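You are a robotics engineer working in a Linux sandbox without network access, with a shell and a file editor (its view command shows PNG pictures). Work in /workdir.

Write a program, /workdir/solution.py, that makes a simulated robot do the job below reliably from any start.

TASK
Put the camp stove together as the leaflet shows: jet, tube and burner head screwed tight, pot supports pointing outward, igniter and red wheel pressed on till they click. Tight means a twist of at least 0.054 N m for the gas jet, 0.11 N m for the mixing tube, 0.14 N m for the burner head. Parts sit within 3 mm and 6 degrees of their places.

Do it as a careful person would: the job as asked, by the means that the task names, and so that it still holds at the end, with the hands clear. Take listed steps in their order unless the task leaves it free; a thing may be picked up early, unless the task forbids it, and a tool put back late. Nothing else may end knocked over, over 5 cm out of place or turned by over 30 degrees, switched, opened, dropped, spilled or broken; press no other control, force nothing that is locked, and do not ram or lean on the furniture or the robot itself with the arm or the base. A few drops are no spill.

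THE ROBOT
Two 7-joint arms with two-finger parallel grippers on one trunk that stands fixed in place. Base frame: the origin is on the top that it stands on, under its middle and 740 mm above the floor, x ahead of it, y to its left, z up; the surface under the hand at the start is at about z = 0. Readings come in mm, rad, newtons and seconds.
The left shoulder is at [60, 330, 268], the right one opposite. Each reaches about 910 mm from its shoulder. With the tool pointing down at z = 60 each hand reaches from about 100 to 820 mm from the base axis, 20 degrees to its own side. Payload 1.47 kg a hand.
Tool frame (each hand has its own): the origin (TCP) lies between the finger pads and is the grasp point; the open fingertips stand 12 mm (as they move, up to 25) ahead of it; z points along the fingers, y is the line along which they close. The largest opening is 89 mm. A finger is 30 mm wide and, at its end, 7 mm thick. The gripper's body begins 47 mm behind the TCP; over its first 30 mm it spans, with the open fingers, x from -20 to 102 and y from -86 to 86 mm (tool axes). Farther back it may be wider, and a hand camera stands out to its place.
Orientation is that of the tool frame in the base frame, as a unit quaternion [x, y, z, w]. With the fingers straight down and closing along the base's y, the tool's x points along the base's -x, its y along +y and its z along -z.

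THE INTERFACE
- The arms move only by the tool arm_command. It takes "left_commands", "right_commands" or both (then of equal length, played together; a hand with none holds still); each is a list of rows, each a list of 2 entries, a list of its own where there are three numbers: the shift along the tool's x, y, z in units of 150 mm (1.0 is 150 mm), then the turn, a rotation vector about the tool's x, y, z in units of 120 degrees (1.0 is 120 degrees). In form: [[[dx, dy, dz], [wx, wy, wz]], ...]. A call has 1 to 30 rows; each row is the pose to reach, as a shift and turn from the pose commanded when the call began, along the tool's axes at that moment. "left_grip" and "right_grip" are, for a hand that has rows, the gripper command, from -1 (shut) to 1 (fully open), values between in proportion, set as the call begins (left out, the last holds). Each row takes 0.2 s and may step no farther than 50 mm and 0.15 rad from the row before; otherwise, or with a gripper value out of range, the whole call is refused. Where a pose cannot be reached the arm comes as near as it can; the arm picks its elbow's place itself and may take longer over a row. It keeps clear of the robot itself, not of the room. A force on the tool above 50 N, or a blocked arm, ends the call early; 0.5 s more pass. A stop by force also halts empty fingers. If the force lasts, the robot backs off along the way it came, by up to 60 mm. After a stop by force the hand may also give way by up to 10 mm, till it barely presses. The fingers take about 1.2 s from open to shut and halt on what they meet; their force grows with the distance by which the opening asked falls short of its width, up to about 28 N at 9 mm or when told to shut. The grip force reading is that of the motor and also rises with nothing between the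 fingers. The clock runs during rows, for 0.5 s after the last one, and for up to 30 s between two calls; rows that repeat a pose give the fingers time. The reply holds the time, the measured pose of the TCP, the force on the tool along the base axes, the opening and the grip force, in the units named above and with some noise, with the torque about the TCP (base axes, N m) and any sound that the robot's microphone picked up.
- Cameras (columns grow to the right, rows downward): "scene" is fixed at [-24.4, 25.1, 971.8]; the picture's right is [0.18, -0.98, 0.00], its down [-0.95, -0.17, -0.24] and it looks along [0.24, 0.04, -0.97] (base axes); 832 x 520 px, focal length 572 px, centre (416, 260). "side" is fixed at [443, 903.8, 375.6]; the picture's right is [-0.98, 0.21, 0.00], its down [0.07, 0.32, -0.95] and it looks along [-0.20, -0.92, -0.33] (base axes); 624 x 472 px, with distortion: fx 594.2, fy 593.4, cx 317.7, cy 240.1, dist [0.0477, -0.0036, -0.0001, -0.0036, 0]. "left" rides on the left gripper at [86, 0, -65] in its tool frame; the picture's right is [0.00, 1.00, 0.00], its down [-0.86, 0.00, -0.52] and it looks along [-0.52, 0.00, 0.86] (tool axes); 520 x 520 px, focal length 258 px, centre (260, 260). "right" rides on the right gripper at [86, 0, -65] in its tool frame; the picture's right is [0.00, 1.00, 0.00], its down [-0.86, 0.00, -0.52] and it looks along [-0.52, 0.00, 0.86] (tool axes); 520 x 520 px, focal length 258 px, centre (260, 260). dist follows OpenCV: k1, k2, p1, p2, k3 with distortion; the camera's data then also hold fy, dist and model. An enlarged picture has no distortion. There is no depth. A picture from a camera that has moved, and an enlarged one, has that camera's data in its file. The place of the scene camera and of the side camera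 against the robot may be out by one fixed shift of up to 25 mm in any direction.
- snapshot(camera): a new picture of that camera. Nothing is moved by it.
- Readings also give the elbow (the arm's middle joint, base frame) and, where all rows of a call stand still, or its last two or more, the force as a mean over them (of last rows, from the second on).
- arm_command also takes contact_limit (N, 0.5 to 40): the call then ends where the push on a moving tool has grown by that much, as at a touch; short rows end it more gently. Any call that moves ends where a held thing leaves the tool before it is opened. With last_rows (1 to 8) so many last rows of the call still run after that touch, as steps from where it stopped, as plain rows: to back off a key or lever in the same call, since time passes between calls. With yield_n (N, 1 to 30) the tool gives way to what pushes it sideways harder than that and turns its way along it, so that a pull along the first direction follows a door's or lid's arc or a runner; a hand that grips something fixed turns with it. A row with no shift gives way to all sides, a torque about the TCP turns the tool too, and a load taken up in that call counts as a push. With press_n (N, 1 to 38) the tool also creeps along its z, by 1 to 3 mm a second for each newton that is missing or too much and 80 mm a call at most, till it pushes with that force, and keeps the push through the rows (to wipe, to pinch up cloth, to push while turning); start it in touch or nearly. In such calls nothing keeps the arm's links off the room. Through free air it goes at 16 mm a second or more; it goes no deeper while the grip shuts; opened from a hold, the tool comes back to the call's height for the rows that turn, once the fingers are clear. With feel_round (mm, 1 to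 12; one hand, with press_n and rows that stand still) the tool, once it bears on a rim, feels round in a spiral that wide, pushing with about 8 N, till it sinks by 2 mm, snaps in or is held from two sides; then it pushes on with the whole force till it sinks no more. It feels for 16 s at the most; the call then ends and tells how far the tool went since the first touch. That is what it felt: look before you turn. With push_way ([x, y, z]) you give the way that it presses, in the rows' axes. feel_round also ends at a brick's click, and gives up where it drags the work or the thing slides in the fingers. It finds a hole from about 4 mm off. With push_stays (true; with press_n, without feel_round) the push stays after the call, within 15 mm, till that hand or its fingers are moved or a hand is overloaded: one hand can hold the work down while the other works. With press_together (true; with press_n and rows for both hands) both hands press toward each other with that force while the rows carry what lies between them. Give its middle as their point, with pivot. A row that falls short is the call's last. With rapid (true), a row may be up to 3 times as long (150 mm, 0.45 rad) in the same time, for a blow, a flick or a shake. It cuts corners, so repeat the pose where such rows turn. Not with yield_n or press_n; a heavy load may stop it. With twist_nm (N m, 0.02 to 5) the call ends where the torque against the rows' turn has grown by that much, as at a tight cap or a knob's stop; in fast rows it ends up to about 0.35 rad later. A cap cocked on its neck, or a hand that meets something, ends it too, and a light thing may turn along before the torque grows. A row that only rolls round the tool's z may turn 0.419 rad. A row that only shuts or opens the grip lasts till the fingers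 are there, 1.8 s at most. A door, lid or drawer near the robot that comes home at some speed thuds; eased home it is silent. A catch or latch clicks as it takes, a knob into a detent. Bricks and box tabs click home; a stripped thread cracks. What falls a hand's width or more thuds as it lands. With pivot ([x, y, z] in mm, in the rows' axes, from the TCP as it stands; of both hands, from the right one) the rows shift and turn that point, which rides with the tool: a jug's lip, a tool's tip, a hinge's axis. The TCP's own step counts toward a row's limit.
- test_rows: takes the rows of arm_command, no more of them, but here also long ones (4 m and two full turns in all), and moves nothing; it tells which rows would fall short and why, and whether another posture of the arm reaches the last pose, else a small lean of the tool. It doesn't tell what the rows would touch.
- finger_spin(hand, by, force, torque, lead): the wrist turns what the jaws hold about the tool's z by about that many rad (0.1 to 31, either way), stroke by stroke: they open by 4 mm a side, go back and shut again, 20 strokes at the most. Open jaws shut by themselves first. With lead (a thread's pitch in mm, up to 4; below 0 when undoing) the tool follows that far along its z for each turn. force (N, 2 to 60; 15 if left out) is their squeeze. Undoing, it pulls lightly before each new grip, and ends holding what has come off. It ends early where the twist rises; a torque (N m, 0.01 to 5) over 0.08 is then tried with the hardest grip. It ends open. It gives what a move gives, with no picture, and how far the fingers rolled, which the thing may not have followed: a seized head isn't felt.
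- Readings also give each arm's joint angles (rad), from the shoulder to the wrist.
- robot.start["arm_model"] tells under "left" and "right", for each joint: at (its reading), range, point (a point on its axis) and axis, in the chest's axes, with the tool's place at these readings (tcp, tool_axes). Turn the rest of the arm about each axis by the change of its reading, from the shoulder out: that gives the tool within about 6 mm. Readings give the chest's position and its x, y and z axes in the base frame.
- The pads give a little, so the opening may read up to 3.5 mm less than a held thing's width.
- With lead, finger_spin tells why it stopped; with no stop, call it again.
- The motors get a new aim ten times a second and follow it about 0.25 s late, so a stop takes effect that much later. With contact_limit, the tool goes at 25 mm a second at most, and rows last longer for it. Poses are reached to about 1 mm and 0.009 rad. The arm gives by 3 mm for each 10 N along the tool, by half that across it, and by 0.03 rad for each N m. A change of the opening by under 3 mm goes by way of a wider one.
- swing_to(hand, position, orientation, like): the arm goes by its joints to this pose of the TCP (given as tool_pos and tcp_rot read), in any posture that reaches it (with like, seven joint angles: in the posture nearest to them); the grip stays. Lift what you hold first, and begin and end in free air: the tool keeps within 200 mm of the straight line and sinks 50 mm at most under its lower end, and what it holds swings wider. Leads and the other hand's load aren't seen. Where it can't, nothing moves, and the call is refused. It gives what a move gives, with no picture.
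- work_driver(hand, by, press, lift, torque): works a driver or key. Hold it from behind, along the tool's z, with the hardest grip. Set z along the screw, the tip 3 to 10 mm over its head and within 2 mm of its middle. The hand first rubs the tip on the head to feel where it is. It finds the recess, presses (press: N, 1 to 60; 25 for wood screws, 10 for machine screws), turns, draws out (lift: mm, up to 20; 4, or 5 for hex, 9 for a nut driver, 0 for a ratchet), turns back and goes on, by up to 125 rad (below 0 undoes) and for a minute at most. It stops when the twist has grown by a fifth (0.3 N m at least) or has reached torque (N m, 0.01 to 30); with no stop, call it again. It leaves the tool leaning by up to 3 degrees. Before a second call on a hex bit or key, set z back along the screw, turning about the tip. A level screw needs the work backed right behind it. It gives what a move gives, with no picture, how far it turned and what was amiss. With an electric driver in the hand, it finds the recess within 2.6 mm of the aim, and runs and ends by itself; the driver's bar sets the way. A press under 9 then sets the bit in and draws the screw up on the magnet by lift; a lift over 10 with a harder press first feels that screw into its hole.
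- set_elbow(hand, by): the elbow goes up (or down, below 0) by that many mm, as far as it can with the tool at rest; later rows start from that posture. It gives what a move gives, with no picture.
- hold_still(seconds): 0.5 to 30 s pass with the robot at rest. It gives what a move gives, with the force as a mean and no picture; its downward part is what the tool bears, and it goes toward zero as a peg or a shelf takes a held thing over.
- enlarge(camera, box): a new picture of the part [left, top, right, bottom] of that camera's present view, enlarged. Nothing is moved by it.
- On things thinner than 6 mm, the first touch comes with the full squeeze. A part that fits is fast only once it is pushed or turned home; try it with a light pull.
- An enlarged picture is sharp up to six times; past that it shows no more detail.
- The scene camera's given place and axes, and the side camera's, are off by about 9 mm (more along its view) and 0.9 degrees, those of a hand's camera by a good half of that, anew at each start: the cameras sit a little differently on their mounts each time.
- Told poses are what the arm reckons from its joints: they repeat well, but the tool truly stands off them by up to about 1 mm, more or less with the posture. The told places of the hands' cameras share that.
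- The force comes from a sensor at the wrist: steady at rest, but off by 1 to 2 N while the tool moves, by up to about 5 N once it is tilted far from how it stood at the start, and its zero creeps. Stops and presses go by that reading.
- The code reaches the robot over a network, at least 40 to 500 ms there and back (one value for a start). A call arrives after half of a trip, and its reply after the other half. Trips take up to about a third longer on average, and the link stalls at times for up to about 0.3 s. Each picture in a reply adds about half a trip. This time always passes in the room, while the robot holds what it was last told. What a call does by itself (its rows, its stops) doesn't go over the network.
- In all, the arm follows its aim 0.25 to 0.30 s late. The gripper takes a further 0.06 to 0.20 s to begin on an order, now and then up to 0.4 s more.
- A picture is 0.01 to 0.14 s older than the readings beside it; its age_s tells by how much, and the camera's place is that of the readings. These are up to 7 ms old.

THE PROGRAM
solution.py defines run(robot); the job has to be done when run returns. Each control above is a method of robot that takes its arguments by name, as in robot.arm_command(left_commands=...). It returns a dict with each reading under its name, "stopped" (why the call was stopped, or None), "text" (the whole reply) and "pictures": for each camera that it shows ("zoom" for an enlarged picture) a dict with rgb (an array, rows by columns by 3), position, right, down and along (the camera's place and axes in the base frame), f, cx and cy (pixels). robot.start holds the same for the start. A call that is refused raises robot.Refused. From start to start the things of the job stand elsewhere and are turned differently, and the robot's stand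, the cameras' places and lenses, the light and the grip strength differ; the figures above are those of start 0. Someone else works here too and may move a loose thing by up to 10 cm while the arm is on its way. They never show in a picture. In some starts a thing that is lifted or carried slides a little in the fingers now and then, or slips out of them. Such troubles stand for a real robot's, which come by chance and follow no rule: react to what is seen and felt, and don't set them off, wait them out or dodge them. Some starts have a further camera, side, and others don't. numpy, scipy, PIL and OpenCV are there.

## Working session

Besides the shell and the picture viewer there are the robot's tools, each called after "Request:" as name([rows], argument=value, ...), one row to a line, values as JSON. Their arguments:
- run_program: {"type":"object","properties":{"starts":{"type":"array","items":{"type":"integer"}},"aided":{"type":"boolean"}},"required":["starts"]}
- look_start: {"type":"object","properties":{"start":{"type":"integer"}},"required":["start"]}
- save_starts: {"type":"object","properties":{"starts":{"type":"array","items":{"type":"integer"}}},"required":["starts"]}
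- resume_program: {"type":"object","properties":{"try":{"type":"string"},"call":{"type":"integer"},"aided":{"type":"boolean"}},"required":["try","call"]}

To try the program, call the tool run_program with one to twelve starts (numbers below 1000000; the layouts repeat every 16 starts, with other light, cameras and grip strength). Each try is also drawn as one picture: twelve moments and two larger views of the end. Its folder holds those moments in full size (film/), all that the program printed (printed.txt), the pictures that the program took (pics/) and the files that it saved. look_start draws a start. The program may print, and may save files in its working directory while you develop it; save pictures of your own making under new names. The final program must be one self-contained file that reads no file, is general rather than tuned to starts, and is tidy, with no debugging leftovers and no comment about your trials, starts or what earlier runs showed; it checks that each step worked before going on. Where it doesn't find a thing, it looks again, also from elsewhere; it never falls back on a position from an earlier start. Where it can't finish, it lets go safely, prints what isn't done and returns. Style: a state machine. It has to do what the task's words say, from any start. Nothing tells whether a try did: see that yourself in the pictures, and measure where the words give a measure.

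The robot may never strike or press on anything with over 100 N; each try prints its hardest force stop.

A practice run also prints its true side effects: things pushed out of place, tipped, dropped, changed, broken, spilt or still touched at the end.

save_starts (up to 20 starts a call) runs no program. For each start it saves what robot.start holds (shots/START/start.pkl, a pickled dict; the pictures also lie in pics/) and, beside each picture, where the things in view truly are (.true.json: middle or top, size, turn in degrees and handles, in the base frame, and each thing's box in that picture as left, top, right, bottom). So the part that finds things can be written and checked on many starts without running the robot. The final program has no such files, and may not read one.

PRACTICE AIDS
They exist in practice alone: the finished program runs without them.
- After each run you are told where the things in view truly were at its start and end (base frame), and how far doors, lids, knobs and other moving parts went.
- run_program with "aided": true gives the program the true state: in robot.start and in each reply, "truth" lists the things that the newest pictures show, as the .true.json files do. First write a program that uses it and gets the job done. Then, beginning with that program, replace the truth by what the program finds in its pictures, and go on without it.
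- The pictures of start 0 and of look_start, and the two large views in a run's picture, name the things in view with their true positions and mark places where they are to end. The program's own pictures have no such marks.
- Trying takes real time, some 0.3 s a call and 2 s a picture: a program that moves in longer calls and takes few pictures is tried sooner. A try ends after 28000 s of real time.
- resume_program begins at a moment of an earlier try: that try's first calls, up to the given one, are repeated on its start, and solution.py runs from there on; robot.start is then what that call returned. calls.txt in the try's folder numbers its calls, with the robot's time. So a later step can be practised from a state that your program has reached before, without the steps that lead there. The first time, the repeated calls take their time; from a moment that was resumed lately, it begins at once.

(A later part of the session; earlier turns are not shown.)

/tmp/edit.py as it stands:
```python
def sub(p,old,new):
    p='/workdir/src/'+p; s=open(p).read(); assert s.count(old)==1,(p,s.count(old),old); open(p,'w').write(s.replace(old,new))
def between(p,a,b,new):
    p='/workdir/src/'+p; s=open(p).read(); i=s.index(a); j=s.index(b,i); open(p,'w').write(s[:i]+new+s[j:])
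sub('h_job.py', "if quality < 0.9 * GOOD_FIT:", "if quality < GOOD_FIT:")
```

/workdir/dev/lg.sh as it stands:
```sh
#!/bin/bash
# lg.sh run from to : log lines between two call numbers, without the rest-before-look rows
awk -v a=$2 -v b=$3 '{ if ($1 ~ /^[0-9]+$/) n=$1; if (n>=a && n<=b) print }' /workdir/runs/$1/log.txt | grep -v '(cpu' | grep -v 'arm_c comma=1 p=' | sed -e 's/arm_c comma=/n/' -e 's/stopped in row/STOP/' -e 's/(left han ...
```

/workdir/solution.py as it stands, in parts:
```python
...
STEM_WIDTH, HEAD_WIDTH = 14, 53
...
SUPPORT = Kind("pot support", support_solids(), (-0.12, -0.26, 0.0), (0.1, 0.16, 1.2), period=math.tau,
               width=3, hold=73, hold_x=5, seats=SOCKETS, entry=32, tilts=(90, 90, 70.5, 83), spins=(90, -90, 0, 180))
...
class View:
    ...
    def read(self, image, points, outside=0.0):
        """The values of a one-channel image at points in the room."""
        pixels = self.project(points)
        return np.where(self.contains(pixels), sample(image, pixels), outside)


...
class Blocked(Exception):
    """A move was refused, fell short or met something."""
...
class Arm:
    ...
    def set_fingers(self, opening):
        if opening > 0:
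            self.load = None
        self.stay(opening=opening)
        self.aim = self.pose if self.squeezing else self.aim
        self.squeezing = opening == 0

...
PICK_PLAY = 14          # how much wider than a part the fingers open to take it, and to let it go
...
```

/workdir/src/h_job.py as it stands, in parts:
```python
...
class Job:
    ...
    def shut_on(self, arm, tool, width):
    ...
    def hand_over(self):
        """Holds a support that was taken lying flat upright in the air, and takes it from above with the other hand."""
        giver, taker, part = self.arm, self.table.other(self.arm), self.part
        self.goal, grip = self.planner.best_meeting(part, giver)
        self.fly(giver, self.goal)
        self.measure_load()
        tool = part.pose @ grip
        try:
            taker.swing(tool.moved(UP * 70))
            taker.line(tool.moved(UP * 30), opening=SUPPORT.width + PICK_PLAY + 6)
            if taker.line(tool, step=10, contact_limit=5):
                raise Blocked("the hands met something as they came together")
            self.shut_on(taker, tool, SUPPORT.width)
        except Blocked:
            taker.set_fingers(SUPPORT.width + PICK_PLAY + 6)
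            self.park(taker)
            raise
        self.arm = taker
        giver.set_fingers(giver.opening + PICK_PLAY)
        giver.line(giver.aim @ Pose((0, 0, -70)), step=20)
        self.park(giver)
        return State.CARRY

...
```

```bash
cd /workdir && cat src/g_plan.py
```

```text
# ---------------------------------------------------------------- choosing grips, ways and places

FLYING_GAP = 155        # under the hand or its load, on the way
PICK_PLAY = 14          # how much wider than a part the fingers open to take it, and to let it go
RELEASE_PLAY = 8
NARROW_PLAY = 6         # to take it from a tight place
MOST_LEAN = 70 * DEG
VIEW_TURN = 110 * DEG
MEETING_HEIGHT = 280
NUDGE_OPENING = 4
NUDGE_WAY = 40
NUDGE_COST = 70         # a fallen part is rather pushed to a better place than taken by a worse grip than this


@dataclass
class Pick:
    cost: float
    part: Thing
    arm: Arm
    tool: Pose
    play: float = PICK_PLAY
    push: tuple = ()        # of a nudge: the way that the shut fingers go from there

    @property
    def width(self):
        return NUDGE_OPENING if self.push else grip_width(self.part.kind, self.part.pose.inverse() @ self.tool)


@dataclass
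class Target:
    cost: float
    holder: Thing           # None for the table
    seat: Pose
    entry: float            # how far over its seat the part meets the holder

    @property
    def pose(self):
        return self.holder.pose @ self.seat if self.holder else self.seat


def cost_of(choice):
    return choice.cost


def grip_on(kind, yaw=0.0, lean=0.0, offset=0.0):
    """The tool in the frame of the part that it grips; the part lies at the offset along the tool's x."""
    height = max(kind.hold, 2 + 15 * abs(math.sin(lean)) + offset * math.sin(lean))
    return (Pose.flat(kind.hold_x, 0, height, yaw) @ FLIP @ Pose.turn(y=lean)
            @ Pose((-offset, 0, -fingertips(kind.width))))


def grip_yaws(kind):
    if kind is JET:
        return np.arange(30, 360, 60) * DEG
    return np.arange(0, 360, 180 if kind is SUPPORT else 15) * DEG


def upright_grips(kind):
    """The grips on a standing part, by style: the cost of the style and the tools in the part's frame."""
    styles = [(0, 0, 0)] + [(0, lean, 0 if kind is SUPPORT else -6 * np.sign(lean)) for lean in (-10, 10, -17, 17, -24, 24, -31)]
    if kind is IGNITER:
        styles += [(0, lean, offset) for lean, offset in ((0, -5), (0, 5), (-10, -6), (10, 6), (-17, -6), (17, 6))]
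    styles += [(30, lean, offset) for lean in (0, -5, 5, -10, 10) for offset in (-9, 9)]
    return [(cost + abs(lean) / 3 + abs(offset) / 9, [grip_on(kind, yaw, lean * DEG, offset) for yaw in grip_yaws(kind)])
            for cost, lean, offset in styles]


def upper_face(support):
    """The normal of the face that a fallen support turns upward, in its own frame; None if it stands on its edge."""
    return np.array([0, math.copysign(1, support.R[2, 1]), 0]) if abs(support.R[2, 1]) > abs(support.R[2, 0]) else None


def lying_support_grips(pose):
    """The same for a fallen support: by the edges of its stem or head if it lies flat, else by its stem's faces."""
    heights = (16, 8, 24, 0, 32, -5, 40, 48, -9)
    up = upper_face(pose)
    if up is None:
        up = np.array([math.copysign(1, pose.R[2, 0]), 0, 0])
        places = [(0, height, SUPPORT.width, depth) for height in heights for depth in (5, 2, -0.5) if height > -5]
    else:
        places = [(0, height, STEM_WIDTH, 5) for height in heights] + [(9.5, z, HEAD_WIDTH, 5) for z in (87, 95, 79)]
    styles = []
    for camera_side, (x, height, width, depth), lean in product((-UP, UP), places, (0, -12, 12, -24, 24)):
        tips = Pose((x, 0, height) - up * depth, np.c_[camera_side, np.cross(camera_side, up), -up])
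        grip = tips @ Pose.turn(y=lean * DEG) @ Pose((0, 0, -fingertips(width) - 12 * math.tan(abs(lean) * DEG)))
        styles.append((abs(height - 16) / 4 + 2 * (5 - depth) + abs(lean) + 35 * (not can_hand_over(grip)), [grip]))
    return sorted(styles, key=lambda style: style[0])


def touches(points, way):
    """Tools whose shut fingers stand just behind a part that is to be pushed one way, each with its cost and level."""
    offsets = points - points.mean(0)
    for across in (0, -12, 12, -24, 24):
        lane = points[np.abs(offsets @ np.cross(UP, way) - across) < 4]
        if len(lane):
            hit = lane[(lane @ way).argmin()].copy()
            level = points[np.linalg.norm((points - hit)[:, :2], axis=1) < 6, 2].min()
            hit[2] = level + 0.8 if level > 2.5 else -1.5
            for quarter, lean in product(range(4), (0, -14, 14, -28, 28)):
                tool = (downward(hit, bearing(way) + quarter * 90 * DEG) @ Pose.turn(y=lean * DEG)
                        @ Pose((15 * np.sign(lean), 0, -fingertips(NUDGE_OPENING))))
                if np.sign(lean) * tool.R[:, 0] @ way < 0.5:
                    yield abs(across) / 3 + abs(lean) / 3, tool, max(level, 2)


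def can_hand_over(grip):
    """Whether a hand that holds a support like this leaves the other hand room to take it from above."""
    return grip.R[2, 0] < -0.96 and grip.p[2] < 55


def fallen_grips(kind, pose):
    """The same for a fallen part.

    Best, the hand leans over the part's top, to lean the other way as it stands the part up. Where there is no room
    for that, any grip will do that gets the part to a free place.
    """
    if kind is SUPPORT:
        return lying_support_grips(pose)
    waist, bottom = pose((0, 0, kind.hold + 4.5)), pose(kind.cloud)[:, 2].min()
    yaws = bearing(pose.axis) + np.arange(0, math.tau if pose.axis[2] < -0.95 else 1e-3, 30 * DEG)
    ways = [(waist, yaws, lean * DEG, offset) for lean, offset in product((0, -10, -20, -27, -35), (-10, -3, 6))]
    if abs(pose.axis[2]) < 0.45:
        ways += [(waist, yaws + math.pi, 0, offset) for offset in (-8, 0, 8)]
        ways += [(pose(kind.middle), yaws + side * 90 * DEG, 0, offset) for side in (-1, 1) for offset in (-8, 0, 8)]
    styles = []
    for (centre, yaws, lean, offset), depth in product(ways, (10, 2.5)):
        depth = min(depth, (centre[2] - bottom - 1.5 + (15 - offset) * math.sin(lean)) / math.cos(lean))
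        tools = [pose.inverse() @ downward(centre, yaw) @ Pose.turn(y=lean) for yaw in yaws]
        grips = [tool @ Pose((-offset, 0, depth - fingertips(grip_width(kind, tool)))) for tool in tools]
        down = landing(kind, grips[0].inverse())
        if depth >= 1:
            styles.append((angle_between(down.axis, UP) / (2 * DEG) + down(kind.cloud)[:, 2].min()
                           + 3 * max(0, 5 - depth) + abs(offset) / 9 + 20 * (centre is not waist), grips))
    return sorted(styles, key=lambda style: style[0])


def grip_width(kind, grip):
    if kind is SUPPORT and abs(grip.R[0, 1]) > 0.7:
        return STEM_WIDTH if grip.p[2] < 66 else HEAD_WIDTH
    return kind.height if abs(grip.R[2, 1]) > 0.7 else kind.width


def landing(kind, held):
    """How a held part comes down on the table: as upright as the hand's lean allows, the fingers off the table."""
    grip = held.inverse()
    lean = math.atan2(grip.R[2, 0], -grip.R[2, 2])
    if lean_of(grip) < STEEP:
        return Pose()
    can_erect = kind is not SUPPORT and grip.R[2, 0] > -0.1 and abs(grip.R[2, 1]) < 0.3
    lean = min(lean % math.tau, MOST_LEAN) * can_erect
    for less in ticks(0, 16 * DEG, 2 * DEG):
        pose = kind.resting(FLIP @ Pose.turn(y=lean - less) @ Pose(R=held.R))
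        pose = pose.moved(UP * max(0, 1 - hand_heights(pose @ grip, grip_width(kind, grip))[0]))
        if hand_heights(pose @ grip, grip_width(kind, grip))[3:].min() > 7:
            break
    return pose.moved(-pose(kind.middle) * (1, 1, 0))


def backed_off(tool, part):
    """The pose from which a part is looked at and taken."""
    return tool @ Pose((0, 0, tool.inverse()(part.cloud)[:, 2].min() - fingertips(part.kind.width) - 22))


class Planner:
    def __init__(self, table):
        self.table = table
        self.failed = []

    def strain(self, arm, tool, opening, cloud):
        """How awkward a pose of the hand is; infinite where it is out of reach or in the way of something."""
        to_other = min(span(point - self.table.other(arm).shoulder) for point in tool([(0, 0, 0), (0, 0, -247)]))
        if to_other < 220 or hand_heights(tool, opening)[3:].min() < 6:
            return math.inf
        if not arm.reaches(tool) or not arm.reaches(tool.moved(UP * 150)):
            return math.inf
        gaps = np.inf
        for rise in (0, 12, 24, 36) if lean_of(tool) > 2 * DEG else [0]:
            gaps = np.minimum(gaps, hand_gaps(tool.moved(UP * rise), opening, cloud))
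            if gaps[:3].min() < 1.5 or gaps[3:].min() < 5:
                return math.inf
        radius, roll = arm.polar(tool)[0], abs(arm.posture(tool)[0][6])
        failures = sum(tried is arm and span(pose.p - tool.p) < 40 and np.trace(pose.R.T @ tool.R) > 2.97
                       for tried, pose in self.failed)
        return (np.sum(20 / gaps) + 0.3 * roll + max(0, roll - 150 * DEG) * 25
                + max(0, radius - 560, 260 - radius) / 30 + max(0, 280 - to_other) / 5
                + 10 * arm.cramped(tool) + 40 * failures)

    @staticmethod
    def hidden(tool, point, cloud):
        eye = tool(CAMERA_MOUNT.p)
        way = unit(eye - point)
        along = (cloud - point) @ way
        return bool(np.any((along > 10) & (np.linalg.norm(cloud - point - np.outer(along, way), axis=1) < 16)))

    def best_pick(self, parts, active):
        """Of several parts the most awkward goes first, while it still has the choice of seats."""
        choices = []
        for part in parts:
            picks = [pick for arm in self.table.arms for pick in self.picks(part, arm, active)]
            if not part.on and all(part.fallen and pick.cost > NUDGE_COST for pick in picks):
                picks += self.nudges(part, active)
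            choices += [min(picks, key=cost_of)] if picks else []
        return max(choices, key=cost_of, default=None)

    def nudges(self, part, active):
        """Pushes that take a part out of a tight place."""
        table, points = self.table, part.cloud
        clouds = [table.obstacles(arm, part.middle, but=part) for arm in table.arms]
        neighbours = KDTree(clouds[0])

        def trouble(way):
            gaps = [neighbours.query(points + way * gone + 4 * UP)[0] for gone in ticks(10, NUDGE_WAY, 10)]
            end = part.middle + way * NUDGE_WAY
            radius = min(span(end - arm.shoulder) for arm in table.arms)
            return (600 * max(np.mean(gap < 3.5) for gap in gaps) + np.mean(40 - gaps[-1].clip(0, 40))
                    + max(0, 290 - radius) / 3 + span(end - table.base.pose.p) / 30)

        ways = [heading(bearing(part.pose.R[:, 1]) + a * DEG) for a in range(0, 360, 20)]
        troubles = np.array([trouble(way) for way in ways])
        options = [(more + cost, way, tool, level) for way, more in zip(ways, troubles - troubles.min())
                   for cost, tool, level in touches(points, way)]
        found = []
        for cost, way, tool, level in sorted(options, key=lambda option: option[0]):
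            if NUDGE_COST + cost > min((pick.cost for pick in found), default=NUDGE_COST + 80):
                break
            starts = (tool.moved(-way * back) for back in range(4, 44, 3))
            start = next((pose for pose in starts if hand_gaps(pose, NUDGE_OPENING, points).min() > 4), None)
            push = way * (4 + NUDGE_WAY)
            for arm, cloud in zip(table.arms, clouds) if start else ():
                strain = max(self.strain(arm, start.moved(push * share), NUDGE_OPENING, cloud[cloud[:, 2] > level + 0.5])
                             for share in (0, 0.5, 1))
                if strain < math.inf:
                    found.append(Pick(NUDGE_COST + cost + strain + 6 * (arm is not active), part, arm, start, 0, tuple(push)))
        return found

    def picks(self, part, arm, active):
        kind = part.kind
        cloud = self.table.obstacles(arm, part.pose.p, but=part)
        if part.disturbed:
            face = upper_face(part.pose) if kind is SUPPORT and part.fallen else None
            up = UP if face is None else part.pose.R @ face
            cloud = cloud[cloud @ up > (part.cloud @ up).min() + 2.5]
        found = []
        styles = fallen_grips(kind, part.pose) if part.fallen else upright_grips(kind)
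        for play, (style, grips) in product((PICK_PLAY, NARROW_PLAY), styles):
            style += 40 * (play < PICK_PLAY)
            onward, opening = None, grip_width(kind, grips[0]) + play
            for grip in grips:
                tool, least = part.pose @ grip, min((pick.cost for pick in found), default=math.inf)
                cost = style + self.strain(arm, tool, opening, cloud) if style < least else math.inf
                if cost >= least:
                    continue
                if onward is None or kind is SUPPORT:
                    target = self.best_seat(part, arm, grip.inverse())
                    onward = target.cost if target else 0 if part.fallen else math.inf if kind is SUPPORT else 60
                cost += onward + 4 * self.hidden(backed_off(tool, part), part.middle, cloud)
                cost += angle_between(tool.R[:, 0], arm.aim.R[:, 0]) + span(tool.p - arm.aim.p) / 400 if arm is active else 6
                if cost < math.inf:
                    found.append(Pick(cost, part, arm, tool, play))
        return found

    def free_arc(self, part, arm):
        """The least and most roll between which the hand can turn a part on its thread."""
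        kind, seat = part.kind, self.table.base.pose @ part.kind.seats[0]
        cloud = self.table.obstacles(arm, seat.p, but=part)
        radius, azimuth, height, _ = arm.polar(seat @ grip_on(kind))
        best, run = [], []
        for roll in np.arange(-160, 161, 10) * DEG:
            tool = arm.at_polar(radius, azimuth, height, roll)
            gaps = hand_gaps(tool, kind.width + RELEASE_PLAY, cloud)
            run = run + [roll] if arm.reaches(tool) and gaps[:3].min() > 1.5 and gaps[3:].min() > 8 else []
            best = max(best, run, key=len)
        return (best[0], best[-1]) if len(best) > 13 else None

    def best_seat(self, part, arm, held):
        """The best way to bring the part, held like this, to its place on the stove."""
        kind, base = part.kind, self.table.base
        cloud = self.table.obstacles(arm, base.pose.p, but=part)
        arc = self.free_arc(part, arm) if kind.twist else (-math.pi, math.pi)
        if arc is None or lean_of(held.inverse()) > STEEP:
            return None
        if kind is SUPPORT:
            seats = self.table.vacant(base, SOCKETS, but=part)
        else:
            seats = [kind.seats[0] @ Pose.turn(z=yaw * DEG) for yaw in range(0, 360, 15)]
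        targets = []
        for seat in seats:
            tool = base.pose @ seat @ held.inverse()
            roll = arm.polar(tool)[3]
            cost = self.strain(arm, tool, kind.width + RELEASE_PLAY, cloud)
            if kind.twist:
                cost += 0.6 * (arc[1] - roll) + 15 / (arc[1] - arc[0])
            if cost < math.inf and arc[0] <= roll <= arc[1]:
                targets.append(Target(cost, base, seat, kind.entry - seat.p[2]))
        return min(targets, key=cost_of, default=None)

    def best_stopover(self, part, arm, overview):
        """The best place to put the part down at, so that it can be taken anew by either hand."""
        table, kind = self.table, part.kind
        steep = part.held_steeply
        if kind is SUPPORT and not steep and not part.setbacks:
            places = [(table.rest, slot @ LEAN_IN_SLOT, 8) for slot in table.vacant(table.rest, SLOTS)]
        else:
            things = np.vstack([thing.cloud for thing in table.things if thing.known and thing is not part])
            takers = [arm] if part.disturbed else table.arms
            spots = [spot for spot in table_grid(*WORK_AREA, 30).reshape(-1, 3)
                     if all(260 < span(spot - taker.shoulder) < 620 for taker in takers) and spot[0] > 130
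                     and np.linalg.norm((things - spot)[:, :2], axis=1).min() > kind.size / 2 + 35
                     and overview.read(overview.bare, table_grid(spot, max(40, kind.size / 2), 10)).mean() > 0.8]
            spots.sort(key=lambda spot: span(spot - arm.aim.p))
            down = landing(kind, part.place)
            places = [(None, Pose.flat(*spot, yaw * DEG) @ down, 0)
                      for spot in (spots if steep else spots[:10]) for yaw in range(0, 360, 20)]
        targets = [Target(0, *place) for place in places]
        cloud, backdrop = table.obstacles(arm, table.base.pose.p, but=part, radius=750), table.backdrop()
        for target in targets:
            tool = target.pose @ part.place.inverse()
            target.cost = span(tool.p - arm.aim.p) / 60 + self.strain(arm, tool, arm.opening + RELEASE_PLAY, cloud)
            if steep and target.cost < math.inf:
                target.cost += 60 - hand_gaps(tool.moved(UP * 100), FULL_OPENING, backdrop).min()
        return min((target for target in targets if target.cost < math.inf), key=cost_of, default=None)

    def best_meeting(self, part, giver):
        """Where a support that was taken lying flat is held upright, and how the other hand takes it there."""
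        taker = self.table.other(giver)
        grips = upright_grips(SUPPORT)[0][1]
        onward = [min(getattr(self.best_seat(part, taker, grip.inverse()), "cost", 60), 60) for grip in grips]
        clouds = [self.table.obstacles(arm, WORK_AREA[0], but=part, radius=600) for arm in (giver, taker)]
        meetings = []
        for x, y, yaw in product((240, 300, 360), (-60, 0, 60), range(0, 360, 30)):
            place = Pose.flat(x, y, MEETING_HEIGHT, yaw * DEG)
            giving = place @ part.place.inverse()
            if giving.axis[1] * giver.outward < -0.8:
                cost = self.strain(giver, giving, FULL_OPENING, clouds[0]) + abs(giving.axis[0]) + abs(y) / 60
                meetings += [(cost + more + self.strain(taker, place @ grip, FULL_OPENING, clouds[1]), giving, grip)
                             for grip, more in zip(grips, onward)]
        cost, giving, grip = min(meetings, key=lambda meeting: meeting[0])
        if cost == math.inf:
            raise Blocked("the hands can't meet")
        return giving, grip

    def overlook(self, arm, point):
        """The lowest pose over a place from which the hand can roll on, so that its camera sees it from three sides."""
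        radius, azimuth, _, _ = arm.polar(Pose(point))
        setbacks = self.setbacks(arm)
        top = arm.at_polar(max(230, min(radius, 660) - 30 * setbacks), azimuth, 300, (110 + 20 * (setbacks % 3)) * DEG)
        cloud = self.table.obstacles(arm, top.p)
        return next((pose for pose in map(top.at_height, (140, 200, 250)) if all(
            hand_gaps(pose @ Pose.turn(z=turn), FULL_OPENING, cloud).min() > 25
            for turn in ticks(0, 2 * VIEW_TURN, 20 * DEG))), top)

    def setbacks(self, arm):
        return sum(tried is arm for tried, _ in self.failed)

    def viewpoints(self, part, active):
        """Poses over the stove from which a camera sees a fitted part, the best first; a support must show its side."""
        height = max(thing.cloud[:, 2].max() for thing in self.table.on(self.table.base)) + 47
        found = []
        for arm in self.table.arms:
            radius, azimuth, _, _ = arm.polar(part.pose)
            cloud = self.table.obstacles(arm, part.pose.p, but=part)
            for roll in np.arange(-150, 151, 30) * DEG:
                tool = arm.at_polar(np.clip(radius, 230, 620), azimuth, height, roll)
                camera = tool @ CAMERA_MOUNT
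                sight = part.pose.inverse()(camera.p)
                poor = (part.kind is SUPPORT and abs(sight[1]) < abs(sight[0]) or self.hidden(tool, part.middle, cloud)
                        or angle_between(camera.axis, unit(part.middle - camera.p)) > 30 * DEG)
                cost = self.strain(arm, tool, FULL_OPENING, cloud) + 30 * poor
                cost += 2 * abs(roll - arm.polar(arm.aim)[3]) if arm is active else 20
                if cost < math.inf:
                    found.append(Pick(cost, part, arm, tool))
        return sorted(found, key=cost_of)

    def route(self, arm, goal):
        """Poses high over the table through which the arm can swing to the goal without meeting the leaflet."""
        hang = max([25] + [arm.pose.p[2] - thing.cloud[:, 2].min() for thing in self.table.on(arm)])
        hang += 110 * (max(lean_of(arm.aim), lean_of(goal)) > STEEP)
        backdrop = self.table.backdrop()

        def gap(tool):
            return hand_gaps(tool.moved(UP * (10 - hang)), 60, backdrop).min()

        for level in (FLYING_GAP + hang, 325 + hang):
            first, last = (pose.at_height(max(level, pose.p[2])) for pose in (arm.aim, goal))
            needed = min(30, gap(first), gap(last)) - 3
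            for limit in (math.inf, 450, 350, 260):
                ends = [arm.polar(first), arm.polar(last)]
                stops = [np.r_[limit, end[1:]] for end in ends if end[0] > limit + 20]
                way = [ends[0], *stops, ends[1]]
                if all(gap(arm.at_polar(*(a + (b - a) * t))) >= needed
                       for a, b in zip(way, way[1:]) for t in np.linspace(0.1, 0.9, 9)):
                    return [first, *(arm.at_polar(*stop) for stop in stops), last]
        raise Blocked("no way past the leaflet")

    def lookouts(self, near):
        """Poses from which the hands' cameras see the table, the nearest to a place first."""
        backdrop = self.table.backdrop()
        rings = [(280, (-85, -35, 15))] + [(500, (-70, -40, -10, 15))] * self.table.leaflet.known
        poses = [(arm, arm.at_polar(radius, arm.outward * azimuth * DEG, 330, 0)) for arm in self.table.arms
                 for radius, azimuths in rings for azimuth in azimuths]
        safe = [(arm, pose) for arm, pose in poses if hand_gaps(pose.at_height(0), 90, backdrop).min() > 20]
        return sorted(safe, key=lambda item: span(item[1].p - near))
```

```bash
cd /workdir && bash dev/lg.sh 030_start57 132 156 250
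```

```text
 133 t=241 r n2 conta=5 p=[150.4 -126. 36.3] yaw=43 tilt=5.1 F=[-0.1 -0.4 1.5] Tz=0.000 w=28.3 j7=16 j3=3 STOP 2 touch
 135 t=243 r n2 p=[149. -126.8 36.2] yaw=43 tilt=5.1 F=[0.3 -0.1 0.4] Tz=0.000 w=28.3 j7=16 j3=3 
 136 t=244 r n2 p=[149. -126.8 36.2] yaw=43 tilt=5.1 F=[0.1 -0.1 0.7] Tz=0.000 w=28.3 j7=16 j3=3 
 137 t=245 r n1 grip=-1.0 p=[149.1 -126.8 36.2] yaw=43 tilt=5.1 F=[0.5 0.1 0.3] Tz=0.000 w=14.0 j7=16 j3=3 
 138 t=247 r n5 p=[149.1 -126.5 66.9] yaw=43 tilt=5.0 F=[0.2 0.1 -0.6] Tz=-0.010 w=14.0 j7=17 j3=3 
 [140] fit pot support q=0.67 p=[168.6 -107.8 41. ] yaw=133.0 tilt=96.3 moved=[-1.9 -1.4 -2.8] ERR=[-0.9 -1.5 -0.9]
== CARRY pot support effort=22
== HAND_OVER pot support effort=23
 141 t=250 r n6 p=[148.7 -126.7 301.9] yaw=43 tilt=5.1 F=[0.2 -0.1 -0.6] Tz=0.000 w=14.0 j7=19 j3=2 
 142 t=253 r swing p=[359.7 -28.4 304.1] yaw=90 tilt=101.2 F=[0.2 0.3 -0.5] Tz=0.030 w=14.0 j7=32 j3=-0 
 [144] fit pot support q=0.77 p=[360.5 2.9 282.4] yaw=0.1 tilt=0.6 moved=[0.5 2.8 2.5] ERR=[-0.5 3. 3.7]
 145 t=258 l swing p=[364.1 2.4 450. ] yaw=-0 tilt=0.6 F=[-0.4 -0.2 -0.4] Tz=0.000 w=88.9 j7=47 j3=6 
 146 t=260 l n1 grip=-0.48 p=[364.7 3. 410. ] yaw=0 tilt=0.5 F=[-0.5 -0.3 -0.2] Tz=0.010 w=23.1 j7=47 j3=6 
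 147 t=262 l n3 conta=5 p=[364.6 2.8 380.1] yaw=0 tilt=0.4 F=[0. -0.6 -0.3] Tz=0.010 w=23.1 j7=47 j3=7 
 148 t=264 l n1 grip=-1.0 p=[364.4 3.1 378.9] yaw=0 tilt=0.4 F=[-0.3 -0.5 -0.2] Tz=0.010 w=2.8 j7=47 j3=6 STOP 1 the held thing left the tool; the commanded pose is now the 
 149 t=265 l n1 grip=-0.48 p=[364.4 3.1 378.9] yaw=0 tilt=0.5 F=[-0.3 -0.6 -0.4] Tz=0.020 w=22.8 j7=47 j3=6 ['heard: thud']
 150 t=268 l swing p=[288.2 404.3 479.7] yaw=-72 tilt=0.1 F=[0. -0.4 -0.6] Tz=0.010 w=22.8 j7=-90 j3=-0 
PRINT hand_over: STOP 1 the held thing left the tool; the commanded pose is now the measured one
== RECOVER pot support effort=24
 151 t=270 r n1 grip=-0.82 p=[359.7 -28.4 304.1] yaw=90 tilt=101.2 F=[0.5 0.6 -0.1] Tz=0.070 w=8.0 j7=32 j3=-0 
 153 t=273 r n1 grip=1.0 p=[359.7 -28.3 304.1] yaw=90 tilt=101.2 F=[0.3 0.4 0. ] Tz=0.050 w=88.9 j7=32 j3=-0 
 [155] seen: | missing: ['pot support']
== STUDY pot support effort=25
 156 t=280 r swing p=[326.3 -70.3 289.9] yaw=-166 tilt=0.3 F=[0.1 0.2 -0.1] Tz=-0.010 w=88.9 j7=-150 j3=1 
```

```bash
cd /workdir && cat /tmp/e.py - > /tmp/edit.py <<'EOF'
sub('h_job.py','''                raise Blocked("the hands met something as they came together")
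            self.shut_on(taker, tool, SUPPORT.width)
''','''                raise Blocked("the hands met something as they came together")
            with suppress(Blocked):     # the call ends if this draws the support out of the giver's fingers
                taker.set_fingers(0)
            self.shut_on(taker, tool, SUPPORT.width)
''')
sub('h_job.py','''giver.set_fingers(giver.opening + PICK_PLAY)''','''giver.set_fingers(max(giver.opening, STEM_WIDTH) + PICK_PLAY)''')
EOF
python3 /tmp/edit.py && ./build.sh dev && python3 -c "import ast;ast.parse(open('solution.py').read())" && tail -5 solution.py && python3 -m pyflakes solution.py 2>/dev/null | head
```

```text
2404 solution.py
def fit_support(views, spot, seats, others):
    pose, q = _fit_support(views, spot, seats, others)
    _log(f"   [{_S['n']}] fit pot STUDY q={q:.2f} mid={pose(SUPPORT.middle)} pitch={math.degrees(math.asin(np.clip(pose.axis[2],-1,1))):.0f} ny={pose.R[2,1]:.2f}{_truth_for(SUPPORT, pose)}")
    _save(views[1], [(SUPPORT.solids, pose, others)], "study")
    return pose, q
```

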